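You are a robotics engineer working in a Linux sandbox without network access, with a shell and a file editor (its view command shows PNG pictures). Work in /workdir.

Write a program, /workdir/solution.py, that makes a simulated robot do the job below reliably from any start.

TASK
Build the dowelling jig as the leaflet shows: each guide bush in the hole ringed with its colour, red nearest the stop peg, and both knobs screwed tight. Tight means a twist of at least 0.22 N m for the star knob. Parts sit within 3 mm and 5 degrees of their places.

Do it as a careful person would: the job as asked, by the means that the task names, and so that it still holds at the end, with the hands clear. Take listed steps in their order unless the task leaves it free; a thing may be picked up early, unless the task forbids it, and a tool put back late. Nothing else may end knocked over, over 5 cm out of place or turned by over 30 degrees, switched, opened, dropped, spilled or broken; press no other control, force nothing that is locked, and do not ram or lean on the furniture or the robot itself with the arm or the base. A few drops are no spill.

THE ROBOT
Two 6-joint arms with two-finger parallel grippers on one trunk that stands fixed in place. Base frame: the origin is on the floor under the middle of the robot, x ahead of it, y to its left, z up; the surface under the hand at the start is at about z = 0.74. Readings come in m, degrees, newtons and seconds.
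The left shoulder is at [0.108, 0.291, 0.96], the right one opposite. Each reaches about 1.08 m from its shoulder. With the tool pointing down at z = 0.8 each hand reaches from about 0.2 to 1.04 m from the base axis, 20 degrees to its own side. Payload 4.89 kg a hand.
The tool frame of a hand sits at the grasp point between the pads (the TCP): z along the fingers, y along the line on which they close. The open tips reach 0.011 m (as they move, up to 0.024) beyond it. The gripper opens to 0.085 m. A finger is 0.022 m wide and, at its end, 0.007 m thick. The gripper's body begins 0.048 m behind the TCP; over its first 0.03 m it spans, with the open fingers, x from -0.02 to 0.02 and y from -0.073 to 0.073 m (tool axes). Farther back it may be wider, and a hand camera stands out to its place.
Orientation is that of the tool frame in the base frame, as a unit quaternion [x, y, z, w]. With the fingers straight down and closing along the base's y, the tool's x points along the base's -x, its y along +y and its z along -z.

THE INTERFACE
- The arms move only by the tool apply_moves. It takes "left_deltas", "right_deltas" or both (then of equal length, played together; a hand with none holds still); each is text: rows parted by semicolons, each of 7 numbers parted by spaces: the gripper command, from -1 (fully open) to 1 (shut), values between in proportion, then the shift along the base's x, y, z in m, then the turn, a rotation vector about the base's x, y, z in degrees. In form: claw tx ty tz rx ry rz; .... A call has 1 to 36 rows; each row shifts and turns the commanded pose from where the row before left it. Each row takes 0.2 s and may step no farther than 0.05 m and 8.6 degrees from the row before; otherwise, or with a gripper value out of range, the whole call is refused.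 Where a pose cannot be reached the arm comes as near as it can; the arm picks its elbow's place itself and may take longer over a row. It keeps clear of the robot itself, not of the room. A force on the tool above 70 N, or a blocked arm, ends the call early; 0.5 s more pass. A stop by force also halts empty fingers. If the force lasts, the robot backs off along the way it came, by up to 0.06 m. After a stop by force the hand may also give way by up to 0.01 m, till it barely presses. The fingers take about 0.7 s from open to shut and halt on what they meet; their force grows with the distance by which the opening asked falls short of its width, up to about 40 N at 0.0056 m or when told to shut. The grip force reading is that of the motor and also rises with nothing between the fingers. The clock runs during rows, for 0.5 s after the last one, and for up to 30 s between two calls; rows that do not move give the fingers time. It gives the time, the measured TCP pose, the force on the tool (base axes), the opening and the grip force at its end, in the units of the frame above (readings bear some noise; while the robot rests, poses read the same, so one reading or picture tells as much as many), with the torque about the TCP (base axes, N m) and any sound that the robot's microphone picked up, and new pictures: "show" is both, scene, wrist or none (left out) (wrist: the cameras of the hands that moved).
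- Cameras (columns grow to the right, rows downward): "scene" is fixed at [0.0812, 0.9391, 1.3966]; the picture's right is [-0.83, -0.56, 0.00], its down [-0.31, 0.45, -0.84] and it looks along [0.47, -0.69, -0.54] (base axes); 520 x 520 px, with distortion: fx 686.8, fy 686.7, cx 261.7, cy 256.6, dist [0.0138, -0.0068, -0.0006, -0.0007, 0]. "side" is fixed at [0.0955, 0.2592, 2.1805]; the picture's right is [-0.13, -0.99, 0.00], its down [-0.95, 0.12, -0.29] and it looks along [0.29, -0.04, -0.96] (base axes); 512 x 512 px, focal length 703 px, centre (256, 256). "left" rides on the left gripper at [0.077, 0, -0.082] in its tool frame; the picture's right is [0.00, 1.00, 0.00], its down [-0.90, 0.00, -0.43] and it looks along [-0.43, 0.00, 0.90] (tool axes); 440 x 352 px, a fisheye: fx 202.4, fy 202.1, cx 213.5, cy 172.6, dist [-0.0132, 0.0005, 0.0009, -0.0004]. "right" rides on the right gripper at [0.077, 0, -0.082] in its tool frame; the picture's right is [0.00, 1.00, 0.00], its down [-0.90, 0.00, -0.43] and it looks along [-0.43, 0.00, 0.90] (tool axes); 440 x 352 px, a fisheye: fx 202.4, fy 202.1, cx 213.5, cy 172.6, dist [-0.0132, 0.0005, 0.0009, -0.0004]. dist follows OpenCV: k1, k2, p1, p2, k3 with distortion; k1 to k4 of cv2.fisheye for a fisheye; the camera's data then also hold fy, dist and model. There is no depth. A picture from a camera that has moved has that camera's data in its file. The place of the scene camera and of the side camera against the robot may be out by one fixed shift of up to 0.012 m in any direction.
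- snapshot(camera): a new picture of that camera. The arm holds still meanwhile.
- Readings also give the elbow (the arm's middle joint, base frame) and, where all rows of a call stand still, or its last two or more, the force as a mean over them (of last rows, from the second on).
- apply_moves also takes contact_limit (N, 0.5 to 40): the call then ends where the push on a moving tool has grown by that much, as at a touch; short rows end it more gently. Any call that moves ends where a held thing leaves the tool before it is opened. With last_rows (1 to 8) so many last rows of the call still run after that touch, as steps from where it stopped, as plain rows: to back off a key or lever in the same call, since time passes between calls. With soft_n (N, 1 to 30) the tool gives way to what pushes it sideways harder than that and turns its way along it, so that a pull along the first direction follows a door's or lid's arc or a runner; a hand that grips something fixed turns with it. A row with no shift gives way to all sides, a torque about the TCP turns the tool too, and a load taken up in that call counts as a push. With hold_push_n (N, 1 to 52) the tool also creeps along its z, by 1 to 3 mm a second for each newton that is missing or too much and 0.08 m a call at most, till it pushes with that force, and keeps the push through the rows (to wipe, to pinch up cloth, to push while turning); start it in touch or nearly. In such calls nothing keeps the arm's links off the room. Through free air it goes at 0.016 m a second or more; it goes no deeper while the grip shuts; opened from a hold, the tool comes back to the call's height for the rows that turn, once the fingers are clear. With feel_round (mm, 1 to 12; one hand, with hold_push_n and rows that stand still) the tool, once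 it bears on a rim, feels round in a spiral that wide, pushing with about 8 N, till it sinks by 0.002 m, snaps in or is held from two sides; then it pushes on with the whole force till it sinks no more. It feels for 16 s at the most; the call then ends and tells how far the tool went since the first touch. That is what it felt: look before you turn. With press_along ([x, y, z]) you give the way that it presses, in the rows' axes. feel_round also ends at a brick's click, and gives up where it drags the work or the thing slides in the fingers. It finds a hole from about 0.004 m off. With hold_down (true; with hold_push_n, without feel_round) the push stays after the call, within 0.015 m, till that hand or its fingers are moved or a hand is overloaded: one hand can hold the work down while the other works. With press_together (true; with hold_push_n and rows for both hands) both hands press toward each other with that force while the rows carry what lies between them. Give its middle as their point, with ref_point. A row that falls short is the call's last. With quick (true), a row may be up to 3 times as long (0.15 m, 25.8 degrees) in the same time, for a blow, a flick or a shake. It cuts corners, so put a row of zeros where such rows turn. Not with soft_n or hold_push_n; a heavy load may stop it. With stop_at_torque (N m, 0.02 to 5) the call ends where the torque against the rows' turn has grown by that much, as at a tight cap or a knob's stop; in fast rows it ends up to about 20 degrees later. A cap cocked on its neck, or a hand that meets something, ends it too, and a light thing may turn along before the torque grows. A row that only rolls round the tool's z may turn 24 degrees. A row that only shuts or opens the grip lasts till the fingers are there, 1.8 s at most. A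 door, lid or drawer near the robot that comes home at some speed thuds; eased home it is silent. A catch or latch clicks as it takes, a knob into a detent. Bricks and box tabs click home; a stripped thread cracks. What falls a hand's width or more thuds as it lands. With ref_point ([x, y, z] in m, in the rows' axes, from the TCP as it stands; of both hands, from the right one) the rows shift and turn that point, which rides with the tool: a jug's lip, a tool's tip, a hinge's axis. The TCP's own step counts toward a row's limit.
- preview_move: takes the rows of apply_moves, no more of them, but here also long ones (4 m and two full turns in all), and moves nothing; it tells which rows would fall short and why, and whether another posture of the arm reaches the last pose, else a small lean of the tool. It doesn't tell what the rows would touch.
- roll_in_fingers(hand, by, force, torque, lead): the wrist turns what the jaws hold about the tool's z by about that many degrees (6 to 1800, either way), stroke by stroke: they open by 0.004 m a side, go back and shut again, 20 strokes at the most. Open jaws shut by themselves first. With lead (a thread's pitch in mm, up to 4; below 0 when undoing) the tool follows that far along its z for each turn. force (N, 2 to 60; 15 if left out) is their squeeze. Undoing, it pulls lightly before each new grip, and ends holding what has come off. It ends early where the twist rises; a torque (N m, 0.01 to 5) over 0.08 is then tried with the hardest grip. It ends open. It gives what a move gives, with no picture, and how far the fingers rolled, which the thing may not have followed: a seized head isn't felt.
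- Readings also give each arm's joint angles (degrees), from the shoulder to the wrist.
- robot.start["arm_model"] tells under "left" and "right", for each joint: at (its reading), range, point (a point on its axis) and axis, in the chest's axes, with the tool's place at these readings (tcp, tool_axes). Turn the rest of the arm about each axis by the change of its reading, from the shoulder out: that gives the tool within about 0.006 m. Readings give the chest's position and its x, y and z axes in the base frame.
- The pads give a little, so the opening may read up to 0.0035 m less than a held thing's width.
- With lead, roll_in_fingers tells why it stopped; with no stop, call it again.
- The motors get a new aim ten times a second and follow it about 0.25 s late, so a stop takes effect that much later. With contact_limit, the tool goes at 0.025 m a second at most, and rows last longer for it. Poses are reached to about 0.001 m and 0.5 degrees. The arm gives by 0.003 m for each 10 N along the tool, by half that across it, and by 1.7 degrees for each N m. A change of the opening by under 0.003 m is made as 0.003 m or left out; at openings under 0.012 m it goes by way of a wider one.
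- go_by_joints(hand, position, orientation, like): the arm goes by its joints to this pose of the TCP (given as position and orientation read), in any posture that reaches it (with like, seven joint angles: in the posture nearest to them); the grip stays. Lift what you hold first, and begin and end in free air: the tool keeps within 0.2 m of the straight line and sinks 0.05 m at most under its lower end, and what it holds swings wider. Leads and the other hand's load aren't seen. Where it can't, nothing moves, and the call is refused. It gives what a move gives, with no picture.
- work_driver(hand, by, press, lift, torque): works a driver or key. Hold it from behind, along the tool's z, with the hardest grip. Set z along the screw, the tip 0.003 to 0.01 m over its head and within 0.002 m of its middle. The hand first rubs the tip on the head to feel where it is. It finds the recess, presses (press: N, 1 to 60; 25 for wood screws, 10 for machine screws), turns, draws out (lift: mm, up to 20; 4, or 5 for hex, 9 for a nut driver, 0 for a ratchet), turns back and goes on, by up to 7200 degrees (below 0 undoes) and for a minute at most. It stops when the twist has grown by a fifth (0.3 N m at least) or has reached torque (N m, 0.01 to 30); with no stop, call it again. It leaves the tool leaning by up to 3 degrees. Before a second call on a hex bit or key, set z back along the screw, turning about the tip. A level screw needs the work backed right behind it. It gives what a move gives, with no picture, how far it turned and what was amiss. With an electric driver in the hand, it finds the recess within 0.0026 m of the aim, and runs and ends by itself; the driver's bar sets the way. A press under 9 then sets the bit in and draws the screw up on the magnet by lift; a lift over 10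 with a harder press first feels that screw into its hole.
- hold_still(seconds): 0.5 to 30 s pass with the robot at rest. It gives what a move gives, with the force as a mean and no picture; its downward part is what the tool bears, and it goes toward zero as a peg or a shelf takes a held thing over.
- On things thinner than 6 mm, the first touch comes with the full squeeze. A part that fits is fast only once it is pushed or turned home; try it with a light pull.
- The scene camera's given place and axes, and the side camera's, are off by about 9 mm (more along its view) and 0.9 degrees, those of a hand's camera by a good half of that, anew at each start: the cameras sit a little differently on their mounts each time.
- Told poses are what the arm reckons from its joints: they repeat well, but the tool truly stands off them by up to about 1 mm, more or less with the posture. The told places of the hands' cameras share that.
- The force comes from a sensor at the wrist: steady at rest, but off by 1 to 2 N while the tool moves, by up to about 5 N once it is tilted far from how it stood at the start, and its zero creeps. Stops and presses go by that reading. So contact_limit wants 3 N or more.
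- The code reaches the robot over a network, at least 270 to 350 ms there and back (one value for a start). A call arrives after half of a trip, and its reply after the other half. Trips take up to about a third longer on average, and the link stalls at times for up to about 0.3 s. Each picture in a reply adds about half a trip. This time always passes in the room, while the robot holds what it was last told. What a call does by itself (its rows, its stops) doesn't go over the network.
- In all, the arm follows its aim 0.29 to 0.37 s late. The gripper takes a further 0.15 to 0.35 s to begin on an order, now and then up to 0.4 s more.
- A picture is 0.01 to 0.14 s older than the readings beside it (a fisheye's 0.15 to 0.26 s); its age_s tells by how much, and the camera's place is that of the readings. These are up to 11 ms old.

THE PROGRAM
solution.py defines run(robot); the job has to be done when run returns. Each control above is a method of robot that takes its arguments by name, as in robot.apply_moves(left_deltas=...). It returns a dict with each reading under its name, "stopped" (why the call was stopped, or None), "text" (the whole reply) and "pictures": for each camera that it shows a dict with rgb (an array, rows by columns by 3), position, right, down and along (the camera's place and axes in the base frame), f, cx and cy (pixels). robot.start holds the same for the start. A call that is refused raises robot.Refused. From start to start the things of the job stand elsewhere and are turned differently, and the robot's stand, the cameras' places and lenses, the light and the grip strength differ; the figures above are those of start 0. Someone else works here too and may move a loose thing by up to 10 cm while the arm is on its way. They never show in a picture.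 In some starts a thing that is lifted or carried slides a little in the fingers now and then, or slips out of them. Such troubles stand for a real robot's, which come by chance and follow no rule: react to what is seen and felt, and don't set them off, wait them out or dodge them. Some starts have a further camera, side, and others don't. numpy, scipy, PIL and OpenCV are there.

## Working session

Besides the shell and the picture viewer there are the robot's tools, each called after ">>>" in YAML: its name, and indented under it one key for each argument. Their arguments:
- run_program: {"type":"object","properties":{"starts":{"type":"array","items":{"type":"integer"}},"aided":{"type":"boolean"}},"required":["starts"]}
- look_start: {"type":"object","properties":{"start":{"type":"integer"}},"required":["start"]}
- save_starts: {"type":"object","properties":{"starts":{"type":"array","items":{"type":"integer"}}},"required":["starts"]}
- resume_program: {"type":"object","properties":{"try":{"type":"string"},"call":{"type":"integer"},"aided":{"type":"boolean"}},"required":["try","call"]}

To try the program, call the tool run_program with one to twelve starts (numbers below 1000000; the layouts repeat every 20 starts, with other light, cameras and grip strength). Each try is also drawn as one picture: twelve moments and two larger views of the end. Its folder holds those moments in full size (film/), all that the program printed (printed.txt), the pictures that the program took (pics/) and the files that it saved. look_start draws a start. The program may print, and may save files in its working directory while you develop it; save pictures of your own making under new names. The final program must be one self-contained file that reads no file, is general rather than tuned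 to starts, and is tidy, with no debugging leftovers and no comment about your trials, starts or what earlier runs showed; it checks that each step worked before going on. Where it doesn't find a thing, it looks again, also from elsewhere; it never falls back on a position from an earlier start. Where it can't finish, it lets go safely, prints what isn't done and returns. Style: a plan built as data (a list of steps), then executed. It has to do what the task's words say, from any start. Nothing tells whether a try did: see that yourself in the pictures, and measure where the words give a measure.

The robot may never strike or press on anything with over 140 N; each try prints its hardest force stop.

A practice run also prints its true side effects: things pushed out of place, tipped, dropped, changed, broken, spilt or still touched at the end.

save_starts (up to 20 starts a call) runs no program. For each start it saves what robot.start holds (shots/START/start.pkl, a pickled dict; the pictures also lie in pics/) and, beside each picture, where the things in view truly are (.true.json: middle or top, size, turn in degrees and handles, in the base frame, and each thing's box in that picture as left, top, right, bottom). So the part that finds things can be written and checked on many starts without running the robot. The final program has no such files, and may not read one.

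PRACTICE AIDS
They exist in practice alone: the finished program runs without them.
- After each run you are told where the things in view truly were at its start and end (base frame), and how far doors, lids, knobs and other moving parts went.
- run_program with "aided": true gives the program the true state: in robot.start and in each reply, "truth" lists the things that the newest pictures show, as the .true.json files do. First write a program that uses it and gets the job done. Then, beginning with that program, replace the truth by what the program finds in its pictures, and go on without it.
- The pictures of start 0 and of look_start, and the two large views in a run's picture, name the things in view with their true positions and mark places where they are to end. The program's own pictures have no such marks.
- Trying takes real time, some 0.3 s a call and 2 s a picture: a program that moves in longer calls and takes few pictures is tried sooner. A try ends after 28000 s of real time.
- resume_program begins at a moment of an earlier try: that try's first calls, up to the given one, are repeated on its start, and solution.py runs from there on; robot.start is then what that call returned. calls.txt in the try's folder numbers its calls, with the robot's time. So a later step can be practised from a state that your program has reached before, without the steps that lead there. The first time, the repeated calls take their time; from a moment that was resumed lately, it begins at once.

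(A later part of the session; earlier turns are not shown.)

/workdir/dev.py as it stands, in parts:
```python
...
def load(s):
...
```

```bash
cd /workdir && ls -la . src v | head -120 && cat src/10_geometry.py
```

```text
.:
total 100
drwxr-xr-x  8 agent agent 4096 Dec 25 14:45 .
drwxr-xr-x 22 root  root  4096 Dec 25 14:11 ..
-rw-r--r--  1 agent agent 1172 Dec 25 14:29 dbg.py
-rw-r--r--  1 agent agent 2436 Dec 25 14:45 dev.py
-rw-r--r--  1 agent agent 1075 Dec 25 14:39 ds.py
-rw-r--r--  1 agent agent 1087 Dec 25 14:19 ex1.py
-rw-r--r--  1 agent agent 2470 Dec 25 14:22 ex2.py
-rw-r--r--  1 agent agent 1812 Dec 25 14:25 ex3.py
-rw-r--r--  1 agent agent 2290 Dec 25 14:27 ex4.py
-rw-r--r--  1 agent agent 2255 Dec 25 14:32 ex5.py
-rw-r--r--  1 agent agent  775 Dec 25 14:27 lib_both.py
-rw-r--r--  1 agent agent 3277 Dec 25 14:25 lib_cal.py
-rw-r--r--  1 agent agent 1831 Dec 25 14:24 lib_cam.py
-rw-r--r--  1 agent agent 1405 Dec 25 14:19 lib_motion.py
-rw-r--r--  1 agent agent  885 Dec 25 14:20 mont.py
drwxr-xr-x  2 agent agent 4096 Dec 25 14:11 pics
drwxr-xr-x 28 agent agent 4096 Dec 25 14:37 runs
drwxr-xr-x 22 agent agent 4096 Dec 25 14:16 shots
-rw-r--r--  1 agent agent 4435 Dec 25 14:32 solution.py
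drwxr-xr-x  2 agent agent 4096 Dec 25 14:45 src
drwxr-xr-x  3 agent agent 4096 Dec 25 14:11 start0
-rw-r--r--  1 agent agent  803 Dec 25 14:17 tools_truth.py
drwxr-xr-x  2 agent agent 4096 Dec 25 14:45 v

src:
total 40
drwxr-xr-x 2 agent agent  4096 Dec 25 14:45 .
drwxr-xr-x 8 agent agent  4096 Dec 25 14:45 ..
-rw-r--r-- 1 agent agent  9243 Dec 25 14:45 10_geometry.py
-rw-r--r-- 1 agent agent 10358 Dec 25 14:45 20_views.py
-rw-r--r-- 1 agent agent  4795 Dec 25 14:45 30_fitting.py

v:
total 24296
drwxr-xr-x 2 agent agent    4096 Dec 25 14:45 .
drwxr-xr-x 8 agent agent    4096 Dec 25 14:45 ..
-rw-r--r-- 1 agent agent 3015641 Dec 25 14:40 a.png
-rw-r--r-- 1 agent agent   72803 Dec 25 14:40 b.png
-rw-r--r-- 1 agent agent     293 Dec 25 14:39 cal20.pkl
-rw-r--r-- 1 agent agent     293 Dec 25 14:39 cal21.pkl
-rw-r--r-- 1 agent agent     293 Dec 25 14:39 cal22.pkl
-rw-r--r-- 1 agent agent     293 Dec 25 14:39 cal23.pkl
-rw-r--r-- 1 agent agent     293 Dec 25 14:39 cal24.pkl
-rw-r--r-- 1 agent agent     293 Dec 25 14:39 cal25.pkl
-rw-r--r-- 1 agent agent     293 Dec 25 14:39 cal26.pkl
-rw-r--r-- 1 agent agent     293 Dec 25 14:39 cal27.pkl
-rw-r--r-- 1 agent agent     293 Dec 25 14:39 cal28.pkl
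-rw-r--r-- 1 agent agent     293 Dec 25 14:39 cal29.pkl
-rw-r--r-- 1 agent agent     293 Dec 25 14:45 cal2_20.pkl
-rw-r--r-- 1 agent agent     293 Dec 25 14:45 cal2_21.pkl
-rw-r--r-- 1 agent agent     293 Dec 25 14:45 cal2_22.pkl
-rw-r--r-- 1 agent agent     293 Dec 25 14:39 cal30.pkl
-rw-r--r-- 1 agent agent     293 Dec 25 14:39 cal31.pkl
-rw-r--r-- 1 agent agent     293 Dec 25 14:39 cal32.pkl
-rw-r--r-- 1 agent agent     293 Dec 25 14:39 cal33.pkl
-rw-r--r-- 1 agent agent     293 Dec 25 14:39 cal34.pkl
-rw-r--r-- 1 agent agent     293 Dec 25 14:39 cal35.pkl
-rw-r--r-- 1 agent agent     293 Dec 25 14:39 cal36.pkl
-rw-r--r-- 1 agent agent     293 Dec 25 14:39 cal37.pkl
-rw-r--r-- 1 agent agent     293 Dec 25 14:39 cal38.pkl
-rw-r--r-- 1 agent agent     293 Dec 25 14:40 cal39.pkl
-rw-r--r-- 1 agent agent 2591044 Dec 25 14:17 g0.png
-rw-r--r-- 1 agent agent 2866400 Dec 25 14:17 g1.png
-rw-r--r-- 1 agent agent 2787899 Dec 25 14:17 g2.png
-rw-r--r-- 1 agent agent 2769247 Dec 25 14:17 g3.png
-rw-r--r-- 1 agent agent 2718448 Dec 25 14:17 g4.png
-rw-r--r-- 1 agent agent 7915762 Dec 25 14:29 geo.pkl
-rw-r--r-- 1 agent agent   24396 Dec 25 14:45 sol.py
"""Builds the dowelling jig with two arms, guided by their hand cameras and by touch."""
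from dataclasses import dataclass, field

import cv2
import numpy as np
from scipy.spatial.transform import Rotation

MM = 0.001
DEG = np.pi / 180
TABLE = 0.74
X, Y, Z = np.eye(3)


# ---------------------------------------------------------------- poses (4 x 4 matrices)

def make_pose(position=(0, 0, 0), axes=np.eye(3)):
    pose = np.eye(4)
    pose[:3, :3], pose[:3, 3] = axes, position
    return pose


def shift(x=0.0, y=0.0, z=0.0):
    return make_pose((x, y, z))


def turn(axis, degrees):
    return make_pose(axes=Rotation.from_rotvec(np.asarray(axis) * degrees * DEG).as_matrix())


def flat_pose(x, y, z, yaw):
    return shift(x, y, z) @ turn(Z, yaw)


def invert(pose):
    return make_pose(-pose[:3, :3].T @ pose[:3, 3], pose[:3, :3].T)


def carry(pose, points):
    return np.asarray(points) @ pose[:3, :3].T + pose[:3, 3]


def yaw_of(pose):
    return np.arctan2(pose[1, 0], pose[0, 0]) / DEG


def lean_of(pose):
    return np.arccos(np.clip(pose[2, 2], -1, 1)) / DEG


def turn_between(a, b):
    """The rotation vector, in degrees, that takes pose a to pose b."""
    return Rotation.from_matrix(b[:3, :3] @ a[:3, :3].T).as_rotvec(degrees=True)


def distance(a, b):
    return float(np.linalg.norm(a[:3, 3] - b[:3, 3]))


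def wrap(degrees, period=360):
    return (degrees + period / 2) % period - period / 2


def unit(vectors):
    return vectors / (np.linalg.norm(vectors, axis=-1, keepdims=True) + 1e-12)


def ramp(values, zero_at, one_at):
    return np.clip((values - zero_at) / (one_at - zero_at), 0, 1)


# ---------------------------------------------------------------- shapes (sizes given in mm)

def circle(diameter, x=0, y=0, lobe=0):
    """A circle, or with lobe a six-lobed star, as points in metres."""
    angles = np.linspace(0, 2 * np.pi, 48 if lobe else 28, endpoint=False)
    radii = diameter / 2 + lobe * (np.cos(6 * angles) - 1)
    return np.c_[x + radii * np.cos(angles), y + radii * np.sin(angles)] * MM


def rectangle(x0, x1, y0, y1, spacing=4):
    corners = np.array([(x0, y0), (x1, y0), (x1, y1), (x0, y1), (x0, y0)], float)
    sides = [np.linspace(a, b, max(int(np.linalg.norm(b - a) / spacing), 8), endpoint=False)
             for a, b in zip(corners, corners[1:])]
    return np.concatenate(sides) * MM


class Outline:
    """A closed line at one height, with what shows there: a paint's border, a bore or a pale line."""

    def __init__(self, corners, z, signal):
        following = np.roll(corners, -1, axis=0)
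        self.corners, self.z, self.signal = corners, z * MM, signal
        self.points = (corners + following) / 2
        self.along = unit(following - corners)
        self.outward = self.along[:, ::-1] * (1, -1)

    def samples(self, chosen, z, rise):
        count = int(chosen.sum())
        return (np.c_[self.points[chosen], np.full(count, z)], np.c_[self.along[chosen], np.zeros(count)],
                np.c_[self.outward[chosen], np.full(count, rise)])

    def seen_from(self, eye):
        """Points, tangents and outward directions of what an eye sees of it."""
        return self.samples(np.full(len(self.points), eye[2] > self.z), self.z, 0.0)


class Prism(Outline):
    """An outline drawn up from z0 to z1."""

    def __init__(self, corners, z0, z1, signal=None):
        super().__init__(corners, z1, signal)
        self.bottom = z0 * MM
        hull = cv2.convexHull(np.round(corners / MM, 2).astype(np.float32))[:, 0] * MM
        normals = unit(np.roll(hull, -1, axis=0) - hull)[:, ::-1] * (1, -1)
        self.normals = np.r_[np.c_[normals, np.zeros(len(hull))], [Z, -Z]]
        self.offsets = np.r_[(normals * hull).sum(1), self.z, -self.bottom]

    def seen_from(self, eye):
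        facing = ((eye[:2] - self.points) * self.outward).sum(1) > 0
        pieces = [self.samples(facing != (eye[2] > self.z), self.z, 1.0),
                  self.samples(facing != (eye[2] < self.bottom), self.bottom, -1.0)]
        heights = np.arange(self.bottom + MM, self.z, 2.5 * MM)
        for i in np.flatnonzero(facing != np.roll(facing, 1)):
            outward = np.r_[self.outward[i] + self.outward[i - 1], 0]
            pieces.append((np.c_[np.tile(self.corners[i], (len(heights), 1)), heights],
                           np.tile(Z, (len(heights), 1)), np.tile(outward, (len(heights), 1))))
        return tuple(np.concatenate(column) for column in zip(*pieces))

    def crossed(self, eye, points, margin, beyond=1.0):
        """Whether the sight lines from the eye to the points pass through the prism."""
        room = self.offsets + margin - self.normals @ eye
        rate = (points - eye) @ self.normals.T
        with np.errstate(divide='ignore', invalid='ignore'):
            reach = room / rate
        enter = np.where(rate < 0, reach, 0).max(1)
        leave = np.where(rate >= 0, reach, np.inf).min(1)
        return enter < np.minimum(leave, beyond)

    def cloud(self):
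        """Points over its two ends."""
        middle = self.corners.mean(0)
        rings = max(int(np.abs(self.corners - middle).max(0).min() / (5 * MM)), 1)
        flat = np.concatenate([middle + (self.corners - middle) * k / rings for k in range(1, rings + 1)])
        return np.concatenate([np.c_[flat, np.full(len(flat), z)] for z in (self.bottom, self.z)])


@dataclass(eq=False)
class Kind:
    """A kind of part. Its frame has the origin in the middle of its lowest end, with z up."""
    name: str
    paint: str
    solids: list
    marks: list = field(default_factory=list)
    width: float = 0.0
    grip_z: float = 0.0
    period: float = 0.0

    @property
    def height(self):
        return max(solid.z for solid in self.solids)

    @property
    def middle(self):
        return (self.solids[0].bottom + self.solids[0].z) / 2 * Z


BASE_TOP, STUD_TOP, STUD_X, STUD_Y = 22, 93, 105, 20
FENCE_X, FENCE_Y, PEG_X, PEG_Y = 70, 50, -71, 16
SHANK, SPACER_HEIGHT, BAR_HEIGHT, WASHER_HEIGHT = 14, 34, 18, 3
RINGS = {'red': (-45, 12), 'yellow': (0, 15), 'blue': (45, 18)}


def bush(colour, bore):
    shank = RINGS[colour][1]
    return Kind(colour + ' bush', colour,
                [Prism(circle(shank + 7), SHANK, 25.5, colour), Prism(circle(shank), 0, SHANK)],
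                [Outline(circle(bore), 26, 'bore')], width=(shank + 7) * MM, grip_z=16 * MM)


BASE = Kind('base', 'slate',
            [Prism(rectangle(-134, 134, -69, 69), 0, BASE_TOP - 1)]
            + [Prism(circle(8, x, STUD_Y), BASE_TOP, STUD_TOP) for x in (-STUD_X, STUD_X)],
            [Outline(rectangle(-134.6, 134.6, -69.6, 69.6), BASE_TOP - 0.4, 'line'),
             Outline(circle(14, PEG_X, PEG_Y), BASE_TOP - 0.4, 'line')]
            + [Outline(circle(10, x, FENCE_Y), BASE_TOP - 0.4, 'line') for x in (-FENCE_X, FENCE_X)], period=360)
PEG = Kind('stop peg', 'pale', [Prism(circle(20), SHANK, 35, 'pale'), Prism(circle(12), 0.5, SHANK, 'pale')],
           width=20 * MM, grip_z=19 * MM)
FENCE = Kind('fence', 'brown',
             [Prism(rectangle(-125, 125, -11, 11), SHANK, 39, 'brown')]
             + [Prism(circle(8, x), 0.5, SHANK, 'pale') for x in (-FENCE_X, FENCE_X)],
             width=22 * MM, grip_z=20 * MM, period=180)
SPACER = Kind('spacer', 'brown', [Prism(circle(30), 0.5, SPACER_HEIGHT - 0.5, 'brown')],
              [Outline(circle(9), SPACER_HEIGHT, 'bore')], width=30 * MM, grip_z=20 * MM)
BAR = Kind('guide bar', 'pale', [Prism(rectangle(-123, 123, -19, 19), 0, BAR_HEIGHT, 'pale')],
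           [Outline(circle(9, x), BAR_HEIGHT, 'bore') for x in (-STUD_X, STUD_X)]
           + [Outline(circle(hole, x), BAR_HEIGHT, 'bore') for x, hole in RINGS.values()]
           + [Outline(circle(hole + 15.6, x), BAR_HEIGHT, colour) for colour, (x, hole) in RINGS.items()],
           width=38 * MM, grip_z=3.5 * MM, period=360)
RED, YELLOW, BLUE = bush('red', 6), bush('yellow', 8), bush('blue', 10)
WASHER = Kind('washer', 'steel', [Prism(circle(26), 0, WASHER_HEIGHT, 'steel')],
              [Outline(circle(9), WASHER_HEIGHT, 'bore')], width=26 * MM, grip_z=-5 * MM)
KNOB = Kind('star knob', 'black', [Prism(circle(40.5, lobe=1.7), 8, 22, 'black'), Prism(circle(20), 0, 8)],
            [Outline(circle(12), 22, 'brass'), Outline(circle(8), 22, 'bore')],
            width=36 * MM, grip_z=8.5 * MM, period=60)


def tip_reach(opening):
    """How far the finger tips stand beyond the TCP at an opening."""
    return float(np.interp(opening, (0, 0.017, 0.03, 0.043, 0.064, 0.085), (23.9, 24.2, 23.6, 22.3, 17.7, 10.7))) * MM


def hand_boxes(opening):
    """Boxes (low corner, high corner) round the fingers, their links, the palm, camera and wrist, in the tool frame."""
    gap, tip = opening / 2 / MM, tip_reach(opening) / MM
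    knuckle = 63 + gap / 4
    boxes = [((-11, gap, tip - 12), (11, gap + 8, tip)), ((-11, gap, tip - 38), (11, gap + 12, tip - 12)),
             ((-20, min(gap, 12), -48), (20, gap + 28, tip - 38))]
    boxes += [((x0, -y1, z0), (x1, -y0, z1)) for (x0, y0, z0), (x1, y1, z1) in boxes]
    boxes += [((-20, -knuckle, -78), (20, knuckle, -44)), ((-40, -knuckle, -100), (40, knuckle, -66)),
              ((-70, -50, -300), (50, 50, -85)), ((40, -28, -135), (110, 28, -66))]
    return np.array(boxes, float) * MM
```

```bash
cd /workdir && cat src/20_views.py src/30_fitting.py dev.py mont.py
```

```text
# ---------------------------------------------------------------- pictures

def sample(image, pixels):
    flat = np.asarray(pixels, np.float32).reshape(-1, 2)
    padded = np.resize(flat, (-(-len(flat) // 256) * 256, 2)).reshape(-1, 256, 2)
    values = cv2.remap(image, padded, None, cv2.INTER_LINEAR, borderMode=cv2.BORDER_CONSTANT)
    return values.reshape(-1, *image.shape[2:])[:len(flat)].reshape(pixels.shape[:-1] + image.shape[2:])


def blur(image, sigma):
    return cv2.GaussianBlur(image, (0, 0), sigma)


def wood(warm, green):
    return ramp(warm, 0.2, 0.36) * ramp(green, -0.2, -0.12) * ramp(green, 0.26, 0.17)


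# How much a colour looks like each paint, from its log ratios against the table's colour:
# warm is red over blue, green is green over the other two, light is the brightness.
PAINTS = {
    'table': lambda warm, green, light: ramp(warm, 0.2, 0.08) * ramp(warm, -0.4, -0.3) * ramp(light, -0.7, -0.5),
    'red': lambda warm, green, light: ramp(green, -0.08, -0.2) * ramp(warm, 0.25, 0.5),
    'yellow': lambda warm, green, light: ramp(green, 0.13, 0.25) * ramp(warm, 0.3, 0.6),
    'blue': lambda warm, green, light: ramp(warm, -0.17, -0.36),
    'pale': lambda warm, green, light: wood(warm + 0.2 * np.maximum(light, 0), green) * ramp(light + 7 * green, 0.0, 0.3),
    'brown': lambda warm, green, light: wood(warm - 0.08, green) * ramp(light + 7 * green, 0.45, 0.15),
    'steel': lambda warm, green, light: ramp(warm + 2 * green, 0.4, 0.27) * ramp(warm + light, 0.15, 0.4),
    'black': lambda warm, green, light: ramp(light, -0.1, -0.45) * ramp(warm, -0.02, 0.08) * ramp(warm, 0.45, 0.3),
    'brass': lambda warm, green, light: ramp(warm, 0.3, 0.6) * ramp(green, 0.04, 0.12),
    'slate': lambda warm, green, light: ramp(warm - 0.3 * light, 0.02, 0.16) * ramp(light, 0.35, 0.15) * ramp(warm, 0.45, 0.33),
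    'paper': lambda warm, green, light: ramp(light, 0.15, 0.35) * ramp(warm, 0.05, 0.15),
}


def colour_features(logs):
    return logs[..., 0] - logs[..., 2], logs[..., 1] - (logs[..., 0] + logs[..., 2]) / 2, logs.mean(-1)


class View:
    """A picture of a hand's fisheye camera, with the camera's and the tool's poses."""

    def __init__(self, picture, tool, opening, mount):
        self.rgb = picture['rgb'].astype(np.float32)
        self.focal = np.array([picture['f'], picture.get('fy', picture['f'])])
        self.centre = np.array([picture['cx'], picture['cy']])
        self.lens = np.r_[picture['dist'][:4][::-1], 1]
        axes = np.array([picture['right'], picture['down'], picture['along']]).T
        self.told = make_pose(picture['position'], Rotation.from_matrix(axes).as_matrix())
        self.tool, self.opening = tool, opening
        self.remount(mount)
        self.cache = {}

    def remount(self, mount):
        """Corrects the told pose of the camera by a shift and a rotation vector in its own axes."""
        camera = self.told @ make_pose(mount[:3], Rotation.from_rotvec(mount[3:]).as_matrix())
        self.eye, self.axes = camera[:3, 3], camera[:3, :3]

    def project(self, points):
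        local = (points - self.eye) @ self.axes
        radius = np.hypot(local[..., 0], local[..., 1]) + 1e-12
        angle = np.arctan2(radius, local[..., 2])
        return local[..., :2] * (angle * np.polyval(self.lens, angle ** 2) / radius)[..., None] * self.focal + self.centre

    def pixel_size(self, points):
        return np.linalg.norm(points - self.eye, axis=-1) / self.focal[0]

    def in_frame(self, pixels):
        height, width = self.rgb.shape[:2]
        inside = (pixels[..., 1] > 4) & (pixels[..., 1] < height - 5)
        return inside & (np.linalg.norm(pixels - self.centre, axis=-1) < 0.47 * width)

    def behind_hand(self, points, margin):
        local = invert(self.tool)
        eye, rays = carry(local, self.eye), carry(local, points) - carry(local, self.eye)
        hidden = np.zeros(len(points), bool)
        for low, high in hand_boxes(self.opening)[:-2]:
            with np.errstate(divide='ignore', invalid='ignore'):
                near, far = (low - margin - eye) / rays, (high + margin - eye) / rays
            hidden |= np.minimum(near, far).max(1).clip(0) < np.maximum(near, far).min(1).clip(None, 1)
        return hidden

    def remember(self, name, make):
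        if name not in self.cache:
            self.cache[name] = np.ascontiguousarray(make(), np.float32)
        return self.cache[name]

    @property
    def clear(self):
        """1 where the picture shows the room, 0 where it shows the hand or nothing."""
        def make():
            height, width = self.rgb.shape[:2]
            pixels = np.stack(np.meshgrid(np.arange(1.5, width, 4), np.arange(1.5, height, 4)), -1)
            flat = (pixels - self.centre) / self.focal
            angle = np.linalg.norm(flat, axis=-1, keepdims=True)
            rays = np.concatenate([unit(flat) * np.sin(angle), np.cos(angle)], -1) @ self.axes.T
            hidden = self.behind_hand(self.eye + rays.reshape(-1, 3), 6 * MM).reshape(rays.shape[:2])
            return cv2.resize((self.in_frame(pixels) & ~hidden).astype(np.float32), (width, height)) > 0.99
        return self.remember('clear', make)

    @property
    def logs(self):
        """Log colours against the table's, which is the bluest large area in view."""
        def make():
            logs = np.log(blur(self.rgb, 0.6) + 4)
            seen = logs[self.clear > 0][::7]
            warm = colour_features(seen)[0]
            table = seen[(warm > np.percentile(warm, 4)) & (warm < np.percentile(warm, 12) + 0.22)]
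            return logs - np.median(table, axis=0)
        return self.remember('logs', make)

    def signal(self, name):
        """A picture that is high inside a paint or bore, or on a thin pale line."""
        def make():
            warm, green, light = colour_features(self.logs)
            if name == 'bore':
                return ramp(blur(light, 5) - light, -0.3, 0.5)
            if name == 'line':
                return ramp(light - cv2.morphologyEx(light, cv2.MORPH_OPEN, np.ones((5, 5))), 0.04, 0.3)
            return PAINTS[name](warm, green, light)
        return self.remember(name, make)

    def border_match(self, name, inner, middle, outer):
        """How well the pixels on and beside a supposed edge show that edge, from 0 to 1."""
        image = self.signal(name)
        if name == 'line':
            return sample(image, middle)
        return np.clip(sample(image, inner) - sample(image, outer), 0, 1)

    def edge_offsets(self, name, points, steps, reach):
        """How many pixels along steps each point's edge truly lies, and how clear that edge is."""
        offsets = np.arange(-reach - 2, reach + 2.01, 0.5)
        pixels = self.project(points[:, None] + offsets[:, None] * steps[:, None])
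        colours = sample(self.rgb, pixels)
        if name == 'line':
            light = colours.mean(-1)
            sharpness = light[:, 3:-3] - (light[:, :-6] + light[:, 6:]) / 2
        else:
            sharpness = np.linalg.norm(colours[:, 4:-2] - colours[:, 2:-4], axis=-1)
        match = self.border_match(name, pixels[:, :-6], pixels[:, 3:-3], pixels[:, 6:])
        offsets, rows = offsets[3:-3], np.arange(len(points))
        merit = np.sqrt(sharpness.clip(0)) * (match + 0.1) * np.exp(-0.5 * (offsets / reach) ** 2)
        best = merit[:, 1:-1].argmax(1) + 1
        for _ in range(2):
            best = (best + np.stack([sharpness[rows, best + k] for k in (-1, 0, 1)]).argmax(0) - 1).clip(1, len(offsets) - 2)
        before, peak, after = (sharpness[rows, best + k] for k in (-1, 0, 1))
        fine = np.clip((after - before) / (2 * np.maximum(2 * peak - before - after, 1e-3)), -1, 1)
        return offsets[best] + 0.5 * fine, (match[rows, best] + 0.1) * ramp(peak, 2, 12)


def ground_grid(bounds, step, z):
    x0, x1, y0, y1 = bounds
    xs, ys = np.meshgrid(np.arange(x0, x1, step), np.arange(y0, y1, step), indexing='ij')
    return np.stack([xs, ys, np.full_like(xs, z)], -1)


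def table_pattern(view, grid, step):
    """The table's mottle as seen from above, and where it shows."""
    warm, _, light = colour_features(view.logs)
    bare = view.clear * (np.abs(warm) < 0.3) * (np.abs(light) < 0.5)
    pixels = view.project(grid)
    steep = np.linalg.norm(grid[..., :2] - view.eye[:2], axis=-1) < 1.3 * (view.eye[2] - TABLE)
    mask = ((sample(cv2.erode(bare, np.ones((7, 7))), pixels) > 0.99) & steep).astype(np.float32)
    pattern = sample(blur(warm, step / (3 * MM)), pixels) * mask
    fine, coarse = (blur(pattern, sigma) / (blur(mask, sigma) + 1e-4) for sigma in (1, 5))
    return fine - coarse, cv2.erode(mask, np.ones((5, 5)))


def calibrate(views):
    """The correction of a camera's mount that lines up the table's pattern in all views, and the misfit left."""
    eyes = np.array([view.eye[:2] for view in views])
    (x0, y0), (x1, y1) = eyes.min(0) - (0.15, 0.2), eyes.max(0) + (0.25, 0.2)
    mount = np.zeros(6)
    for step in np.repeat((6 * MM, 3 * MM, 1.5 * MM), (6, 4, 3)):
        grid = ground_grid((x0, x1, y0, y1), step, TABLE)
        patterns, masks = map(np.array, zip(*(table_pattern(view, grid, step) for view in views)))
        shared = masks.sum(0) >= 2
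        slopes = np.stack(np.gradient(patterns, step, axis=(1, 2)), -1)[:, shared]
        patterns, masks = patterns[:, shared], masks[:, shared]
        mean = (patterns * masks).sum(0) / masks.sum(0)
        slope = (slopes * masks[..., None]).sum(0) / masks.sum(0)[:, None]
        effects = []
        for view in views:
            rays = grid[shared] - view.eye
            normals = np.c_[slope, -(slope * rays[:, :2]).sum(1) / rays[:, 2]]
            effects.append(np.c_[normals @ view.axes, np.cross(rays, normals) @ view.axes])
        spread = 1.48 * np.median(np.abs(patterns - mean)[masks > 0])
        weights = masks / (1 + ((patterns - mean) / (2 * spread)) ** 2)
        shares = weights / weights.sum(0)
        effects = (effects - (effects * shares[..., None]).sum(0)).reshape(-1, 6)
        misfits = (patterns - (patterns * shares).sum(0)).ravel()
        weighted = effects.T * weights.ravel()
        mount += np.linalg.solve(weighted @ effects, weighted @ misfits)
        for view in views:
            view.remount(mount)
    for view in views:
        view.cache.clear()
    return mount, spread / mean.std()


# ---------------------------------------------------------------- fitting shapes to pictures

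@dataclass
class Fit:
    pose: np.ndarray
    match: float = 0.0
    spread: np.ndarray = field(default_factory=lambda: np.full(6, np.inf))


def visible_edges(kind, pose, view, blockers):
    """By signal: the edge points of a part that a view shows, and one pixel's step outward at each."""
    eye = carry(invert(pose), view.eye)
    found = []
    for outline in kind.solids + kind.marks:
        if outline.signal is None:
            continue
        points, tangents, outward = outline.seen_from(eye)
        keep = np.ones(len(points), bool)
        for solid in kind.solids:
            if solid is not outline and outline in kind.solids:
                keep &= ~solid.crossed(eye, points, 0.5 * MM, np.inf if solid.signal == outline.signal else 0.99)
            elif solid.z > outline.z + MM:
                keep &= ~solid.crossed(eye, points, 1.5 * MM)
        normals = unit(np.cross(points - eye, tangents))
        normals *= np.sign((normals * outward).sum(1))[:, None]
        found.append((np.full(keep.sum(), outline.signal), points[keep], normals[keep]))
    signals, points, normals = (np.concatenate(column) for column in zip(*found))
    points, normals = carry(pose, points), normals @ pose[:3, :3].T
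    keep = view.in_frame(view.project(points)) & ~view.behind_hand(points, 1.5 * MM)
    for other, other_pose in blockers:
        local = invert(other_pose)
        for solid in other.solids:
            keep &= ~solid.crossed(carry(local, view.eye), carry(local, points), MM, 0.97)
    steps = normals * view.pixel_size(points)[:, None]
    return {name: (points[keep & (signals == name)], steps[keep & (signals == name)]) for name in np.unique(signals[keep])}


def edge_match(kind, pose, views, blockers, shifts, width=1.5):
    """How well the views show the part's edges at this pose, moved by each of the shifts."""
    total, count = np.zeros(len(shifts)), 0
    for view in views:
        for name, (points, steps) in visible_edges(kind, pose, view, blockers).items():
            pixels = view.project(points)
            across = view.project(points + width * steps) - pixels
            rates = np.stack([view.project(points + MM * axis) - pixels for axis in (X, Y, Z)]) / MM
            moved = pixels + np.tensordot(shifts, rates, 1)
            total += view.border_match(name, moved - across, moved, moved + across).sum(1)
            count += len(points)
    return total / max(count, 25 * len(views))


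def slide_search(kind, poses, views, blockers, radius, directions=(X, Y)):
    """Each pose slid, within the radius, to where it matches best; the best first."""
    step = max(0.8 * MM, radius / 14)
    line = np.arange(-radius, radius + step / 2, step)
    shifts = np.stack(np.meshgrid(line, line), -1).reshape(-1, 2) @ np.array(directions)
    fits = []
    for pose in poses:
        matches = edge_match(kind, pose, views, blockers, shifts, width=2.0)
        fits.append(Fit(shift(*shifts[matches.argmax()]) @ pose, float(matches.max())))
    return sorted(fits, key=lambda fit: -fit.match)


def refine(kind, start, views, blockers, freedom, axes=np.eye(3), reaches=(4, 3, 2, 1.5, 1.5)):
    """Pulls a pose onto the edges. freedom: how far (mm, degrees) it is expected to shift along and turn about axes."""
    stiffness = np.diag(1 / (np.asarray(freedom) * np.repeat((MM, DEG), 3)) ** 2)
    pose, moved, firmness = start, np.zeros(6), stiffness
    for reach in reaches:
        pivot = carry(pose, kind.middle)
        found = []
        for view in views:
            for name, (points, steps) in visible_edges(kind, pose, view, blockers).items():
                rates = steps / (steps ** 2).sum(1, keepdims=True)
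                found.append((np.c_[rates @ axes, np.cross(points - pivot, rates) @ axes],
                              *view.edge_offsets(name, points, steps, reach)))
        if not found:
            return Fit(pose)
        effects, offsets, clarity = (np.concatenate(column) for column in zip(*found))
        change = np.zeros(6)
        for scale in (0.6 * reach, 0.4 * reach, 0.3 * reach, 0.3 * reach):
            weighted = effects.T * clarity / (1 + ((offsets - effects @ change) / scale) ** 2) ** 2
            firmness = weighted @ effects + stiffness
            change = np.linalg.solve(firmness, weighted @ offsets - stiffness @ moved)
        moved += change
        spin = make_pose(axes=Rotation.from_rotvec(axes @ change[3:]).as_matrix())
        pose = shift(*(pivot + axes @ change[:3])) @ spin @ shift(*-pivot) @ pose
    match = edge_match(kind, pose, views, blockers, np.zeros((1, 3)))[0]
    return Fit(pose, float(match), np.sqrt(np.diag(np.linalg.inv(firmness))) / np.repeat((MM, DEG), 3))
import glob,pickle,os,sys,types,numpy as np,cv2,time
from mont import mont
src=''.join(open(f).read() for f in sorted(glob.glob('/workdir/src/[0-9]*.py')))
open('/workdir/v/sol.py','w').write(src)
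sys.path.insert(0,'/workdir/v')
from sol import *
import sol
np.set_printoptions(precision=2,suppress=True,linewidth=170)
CAMR=Rotation.from_euler('xyz',[-25.52,0,90],degrees=True).as_matrix()
def mkview(r,h,mount):
    tool=make_pose(r[h+'_position'],Rotation.from_quat(r[h+'_orientation']).as_matrix())
    v=View(r['pictures'][h],tool,r[h+'_grip_width'],mount); v.tag=r.get('tag'); v.hand=h; return v
def load(s):
    l=pickle.load(open(glob.glob(f'/workdir/runs/00[78]_start{s}')[0]+'/log.pkl','rb'))
    f=f'/workdir/v/cal2_{s}.pkl'
    if os.path.exists(f): M=pickle.load(open(f,'rb'))
    else:
        M={}
        for h in('left','right'):
            t=time.time()
            M[h],q=calibrate([mkview(r,h,np.zeros(6)) for r in l if r.get('tag') in('cal','survey')])
            old=pickle.load(open(f'/workdir/v/cal{s}.pkl','rb'))[h]
            print(s,h,(M[h]-old)/np.repeat((MM,DEG),3),round(q,2),round(time.time()-t,1))
        pickle.dump(M,open(f,'wb'))
    T=[]
    for r in l:
        for t in r.get('truth',[]):
            if not any(o['name']==t['name'] and np.linalg.norm(np.array(o['centre'])-t['centre'])<0.01 for o in T): T.append(t)
    return [mkview(r,h,M[h]) for r in l[1:] for h in('left','right') if h in r['pictures']],T
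KIND={'black jig base':BASE,'stop peg':PEG,'cherry fence':FENCE,'red guide bush':RED,'yellow guide bush':YELLOW,'blue guide bush':BLUE,'maple guide bar':BAR,'walnut spacer':SPACER,'wide washer':WASHER,'star knob':KNOB}
def true_pose(t): return flat_pose(*t['centre'][:2],t['foot_top_z'][0],t['yaw'])
def draw(view,items,centre=None,half=40,scale=4,blockers=()):
    im=view.rgb[...,::-1].astype(np.uint8)
    c=view.project(np.array(centre)) if centre is not None else np.array([220,176])
    hx,hy=(half,half) if centre is not None else (220,176)
    A=np.array([[scale,0,(hx-c[0])*scale],[0,scale,(hy-c[1])*scale]],float)
    out=cv2.warpAffine(im,A,(int(2*hx*scale),int(2*hy*scale)),flags=cv2.INTER_CUBIC)
    for kind,pose in items:
        for name,(P,S) in visible_edges(kind,pose,view,blockers).items():
            for p in view.project(P)@A[:,:2].T+A[:,2]:
                cv2.circle(out,(int(round(p[0]*16)),int(round(p[1]*16))),14,(0,255,0),-1,cv2.LINE_AA,4)
    return out
import cv2,sys,numpy as np
def mont(files,out,cols=3,scale=1.5,crop=None):
    ims=[]
    for f in files:
        im=cv2.imread(f) if isinstance(f,str) else f
        if crop: im=im[crop[1]:crop[3],crop[0]:crop[2]]
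        im=cv2.resize(im,None,fx=scale,fy=scale,interpolation=cv2.INTER_CUBIC)
        if isinstance(f,str): cv2.putText(im,f.split('/')[-1][:-4],(4,16),0,0.5,(0,255,0),1)
        ims.append(im)
    h=max(i.shape[0] for i in ims); w=max(i.shape[1] for i in ims)
    ims=[cv2.copyMakeBorder(i,0,h-i.shape[0],0,w-i.shape[1],0) for i in ims]
    while len(ims)%cols: ims.append(np.zeros_like(ims[0]))
    cv2.imwrite(out,np.vstack([np.hstack(ims[i:i+cols]) for i in range(0,len(ims),cols)]))
if __name__=='__main__':
    crop=[int(v) for v in sys.argv[4].split(',')] if sys.argv[4]!='-' else None
    mont(sys.argv[5:],sys.argv[1],int(sys.argv[2]),float(sys.argv[3]),crop)
```

View /workdir/start0/pics/000_scene.png

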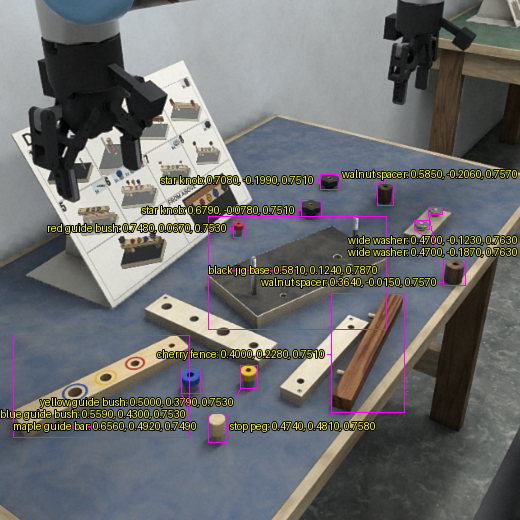

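```bash
cd /workdir && cat solution.py && python3 -c "
from dev import *
V,T=load(20)
for t in T: print(t)
print([(v.tag,v.hand) for v in V])
"
```

```text
import numpy as np, pickle
from scipy.spatial.transform import Rotation as Rot

DOWN = Rot.from_quat([0, 1, 0, 0]).as_matrix()
def rz(d): return Rot.from_euler('z', d, degrees=True).as_matrix()
def ry(d): return Rot.from_euler('y', d, degrees=True).as_matrix()
def rx(d): return Rot.from_euler('x', d, degrees=True).as_matrix()

class Arm:
    def __init__(s, robot, name, log):
        s.robot, s.name, s.log = robot, name, log
        s.last = robot.start
        s.claw = -1.0
    @property
    def p(s): return np.array(s.last[s.name + '_position'])
    @property
    def R(s): return Rot.from_quat(s.last[s.name + '_orientation']).as_matrix()
    def rows(s, rows, **kw):
        txt = '; '.join(' '.join('%.5f' % v for v in r) for r in rows)
        kw.setdefault('show', 'none')
        s.last = s.robot.apply_moves(**{s.name + '_deltas': txt}, **kw)
        s.log.append(s.last)
        return s.last
    def go(s, p, R=None, step=0.04, turn=8.0, still=1, **kw):
        d = np.array(p) - s.p
        w = np.zeros(3) if R is None else Rot.from_matrix(R @ s.R.T).as_rotvec(degrees=True)
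        n = int(max(1, np.ceil(np.linalg.norm(d) / step), np.ceil(np.linalg.norm(w) / turn)))
        rows = [[s.claw, *(d / n), *(w / n)]] * n + [[s.claw] + [0] * 6] * still
        return s.rows(rows, **kw)
    def snap(s):
        r = s.robot.snapshot(camera=s.name)
        s.log.append(r)
        return r

def both(robot, L, Rr, pl, Rl, pr, Rr_, log, show='wrist', still=2, tag=''):
    out = {}
    n = 1
    dd = {}
    for a, p, R in ((L, pl, Rl), (Rr, pr, Rr_)):
        if p is None: continue
        d = np.array(p) - a.p
        w = Rot.from_matrix(R @ a.R.T).as_rotvec(degrees=True)
        dd[a.name] = d, w
        n = int(max(n, np.ceil(np.linalg.norm(d) / 0.045), np.ceil(np.linalg.norm(w) / 8.4)))
    for k, (d, w) in dd.items():
        rows = [[-1, *(d / n), *(w / n)]] * n + [[-1] + [0] * 6] * still
        out[k + '_deltas'] = '; '.join(' '.join('%.5f' % v for v in r) for r in rows)
    r = robot.apply_moves(show=show, **out)
    L.last = Rr.last = r
    r['tag'] = tag
    if r['stopped']: print('stopped', r['stopped'], tag)
    log.append(r)
    return r


def run(robot):
    log = [robot.start]
    L, Rr = Arm(robot, 'left', log), Arm(robot, 'right', log)
    def truth():
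        T = {}
        for r in log:
            cur = {}
            for t in r.get('truth', []): cur.setdefault(t['name'], []).append(t)
            for k, v in cur.items():
                if len(v) >= len(T.get(k, [])): T[k] = v
        return T
    for x, y, z, yaw in [(0.52, 0.42, 0.96, 0), (0.52, 0.30, 0.87, 100), (0.56, 0.30, 0.87, 0), (0.52, 0.30, 0.87, -100), (0.52, 0.22, 0.96, 0)]:
        both(robot, L, Rr, [x, y, z], rz(yaw) @ DOWN, [x, -y, z], rz(-yaw) @ DOWN, log, tag='cal', still=3)
    T = truth()
    far = 0.75
    if 'dowelling jig leaflet' in T: far = min(0.78, T['dowelling jig leaflet'][0]['centre'][0] - 0.11)
    both(robot, L, Rr, [0.52, 0.04, 0.96], DOWN, [far, -0.40, 0.95], DOWN, log, tag='survey', still=3)
    both(robot, L, Rr, [far, 0.18, 0.95], DOWN, [far, -0.22, 0.95], DOWN, log, tag='survey', still=3)
    both(robot, L, Rr, [far, 0.42, 0.95], DOWN, [far, -0.02, 0.95], DOWN, log, tag='survey', still=3)
    both(robot, L, Rr, [0.45, 0.45, 0.97], DOWN, [0.45, -0.45, 0.97], DOWN, log, show='none')
    T = truth()
    rng = np.random.default_rng(int(T['stop peg'][0]['centre'][0] * 1e3))
    for arm in (Rr, L):
        for n, ts in T.items():
            for t in ts:
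                c = np.array(t['centre'])
                if 'leaflet' in n: continue
                if n != 'black jig base' and (c[1] > 0) != (arm is L): continue
                long = 'fence' in n or 'bar' in n or 'base' in n
                for k in range(2 if long and 'base' not in n else 1):
                    yaw = rng.uniform(-50, 50)
                    if long and k == 0: yaw = (t['yaw'] + 90 + 90) % 180 - 90
                    if long and k == 1: yaw = (t['yaw'] + 90) % 180 - 90
                    R = rz(yaw) @ DOWN
                    p = c + R @ [-0.03, 0, 0]; p[2] = 0.86
                    both(robot, L, Rr, *((p, R, None, None) if arm is L else (None, None, p, R)), log, tag=n, still=3)
        p = [0.45, 0.45 if arm is L else -0.45, 0.97]
        both(robot, L, Rr, *((p, DOWN, None, None) if arm is L else (None, None, p, DOWN)), log, show='none')
    pickle.dump(log, open('log.pkl', 'wb'))
{'name': 'black jig base', 'centre': [0.581, 0.124, 0.787], 'size': [0.27, 0.14, 0.093], 'yaw': 71.0, 'tilt': 0, 'foot_top_z': [0.74, 0.833]}
{'name': 'stop peg', 'centre': [0.474, 0.481, 0.758], 'size': [0.02, 0.02, 0.036], 'yaw': -26.0, 'tilt': 0, 'foot_top_z': [0.74, 0.776]}
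{'name': 'cherry fence', 'centre': [0.4, 0.228, 0.751], 'size': [0.25, 0.022, 0.039], 'yaw': 100.0, 'tilt': 90, 'foot_top_z': [0.74, 0.762]}
{'name': 'red guide bush', 'centre': [0.748, 0.067, 0.753], 'size': [0.019, 0.019, 0.026], 'yaw': -166.0, 'tilt': 0, 'foot_top_z': [0.74, 0.766]}
{'name': 'yellow guide bush', 'centre': [0.5, 0.379, 0.753], 'size': [0.022, 0.022, 0.026], 'yaw': 116.0, 'tilt': 0, 'foot_top_z': [0.74, 0.766]}
{'name': 'blue guide bush', 'centre': [0.559, 0.43, 0.753], 'size': [0.025, 0.025, 0.026], 'yaw': -159.0, 'tilt': 0, 'foot_top_z': [0.74, 0.766]}
{'name': 'maple guide bar', 'centre': [0.656, 0.492, 0.749], 'size': [0.246, 0.038, 0.018], 'yaw': 74.0, 'tilt': 0, 'foot_top_z': [0.74, 0.758]}
{'name': 'walnut spacer', 'centre': [0.585, -0.206, 0.757], 'size': [0.03, 0.03, 0.034], 'yaw': 157.0, 'tilt': 0, 'foot_top_z': [0.74, 0.774]}
{'name': 'wide washer', 'centre': [0.47, -0.123, 0.763], 'size': [0.026, 0.026, 0.003], 'yaw': -90.0, 'tilt': 0, 'foot_top_z': [0.762, 0.765]}
{'name': 'walnut spacer', 'centre': [0.364, -0.015, 0.757], 'size': [0.03, 0.03, 0.034], 'yaw': 139.0, 'tilt': 0, 'foot_top_z': [0.74, 0.774]}
{'name': 'wide washer', 'centre': [0.47, -0.187, 0.763], 'size': [0.026, 0.026, 0.003], 'yaw': -90.0, 'tilt': 0, 'foot_top_z': [0.762, 0.765]}
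{'name': 'star knob', 'centre': [0.708, -0.199, 0.751], 'size': [0.041, 0.036, 0.022], 'yaw': -127.0, 'tilt': 0, 'foot_top_z': [0.74, 0.762]}
{'name': 'star knob', 'centre': [0.679, -0.078, 0.751], 'size': [0.041, 0.036, 0.022], 'yaw': 61.0, 'tilt': 0, 'foot_top_z': [0.74, 0.762]}
{'name': 'dowelling jig leaflet', 'centre': [0.885, 0.161, 0.873], 'size': [0.42, 0.193, 0.265], 'yaw': -86.0, 'tilt': 0, 'foot_top_z': [0.74, 1.005]}
{'name': 'short maple side', 'centre': [0.65, 0.955, 0.749], 'size': [0.188, 0.04, 0.018], 'yaw': -180.0, 'tilt': 0, 'foot_top_z': [0.74, 0.758]}
[('cal', 'left'), ('cal', 'right'), ('cal', 'left'), ('cal', 'right'), ('cal', 'left'), ('cal', 'right'), ('cal', 'left'), ('cal', 'right'), ('cal', 'left'), ('cal', 'right'), ('survey', 'left'), ('survey', 'right'), ('survey', 'left'), ('survey', 'right'), ('survey', 'left'), ('survey', 'right'), ('black jig base', 'right'), ('walnut spacer', 'right'), ('walnut spacer', 'right'), ('wide washer', 'right'), ('wide washer', 'right'), ('star knob', 'right'), ('star knob', 'right'), ('black jig base', 'left'), ('stop peg', 'left'), ('cherry fence', 'left'), ('cherry fence', 'left'), ('red guide bush', 'left'), ('yellow guide bush', 'left'), ('blue guide bush', 'left'), ('maple guide bar', 'left'), ('maple guide bar', 'left')]
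```

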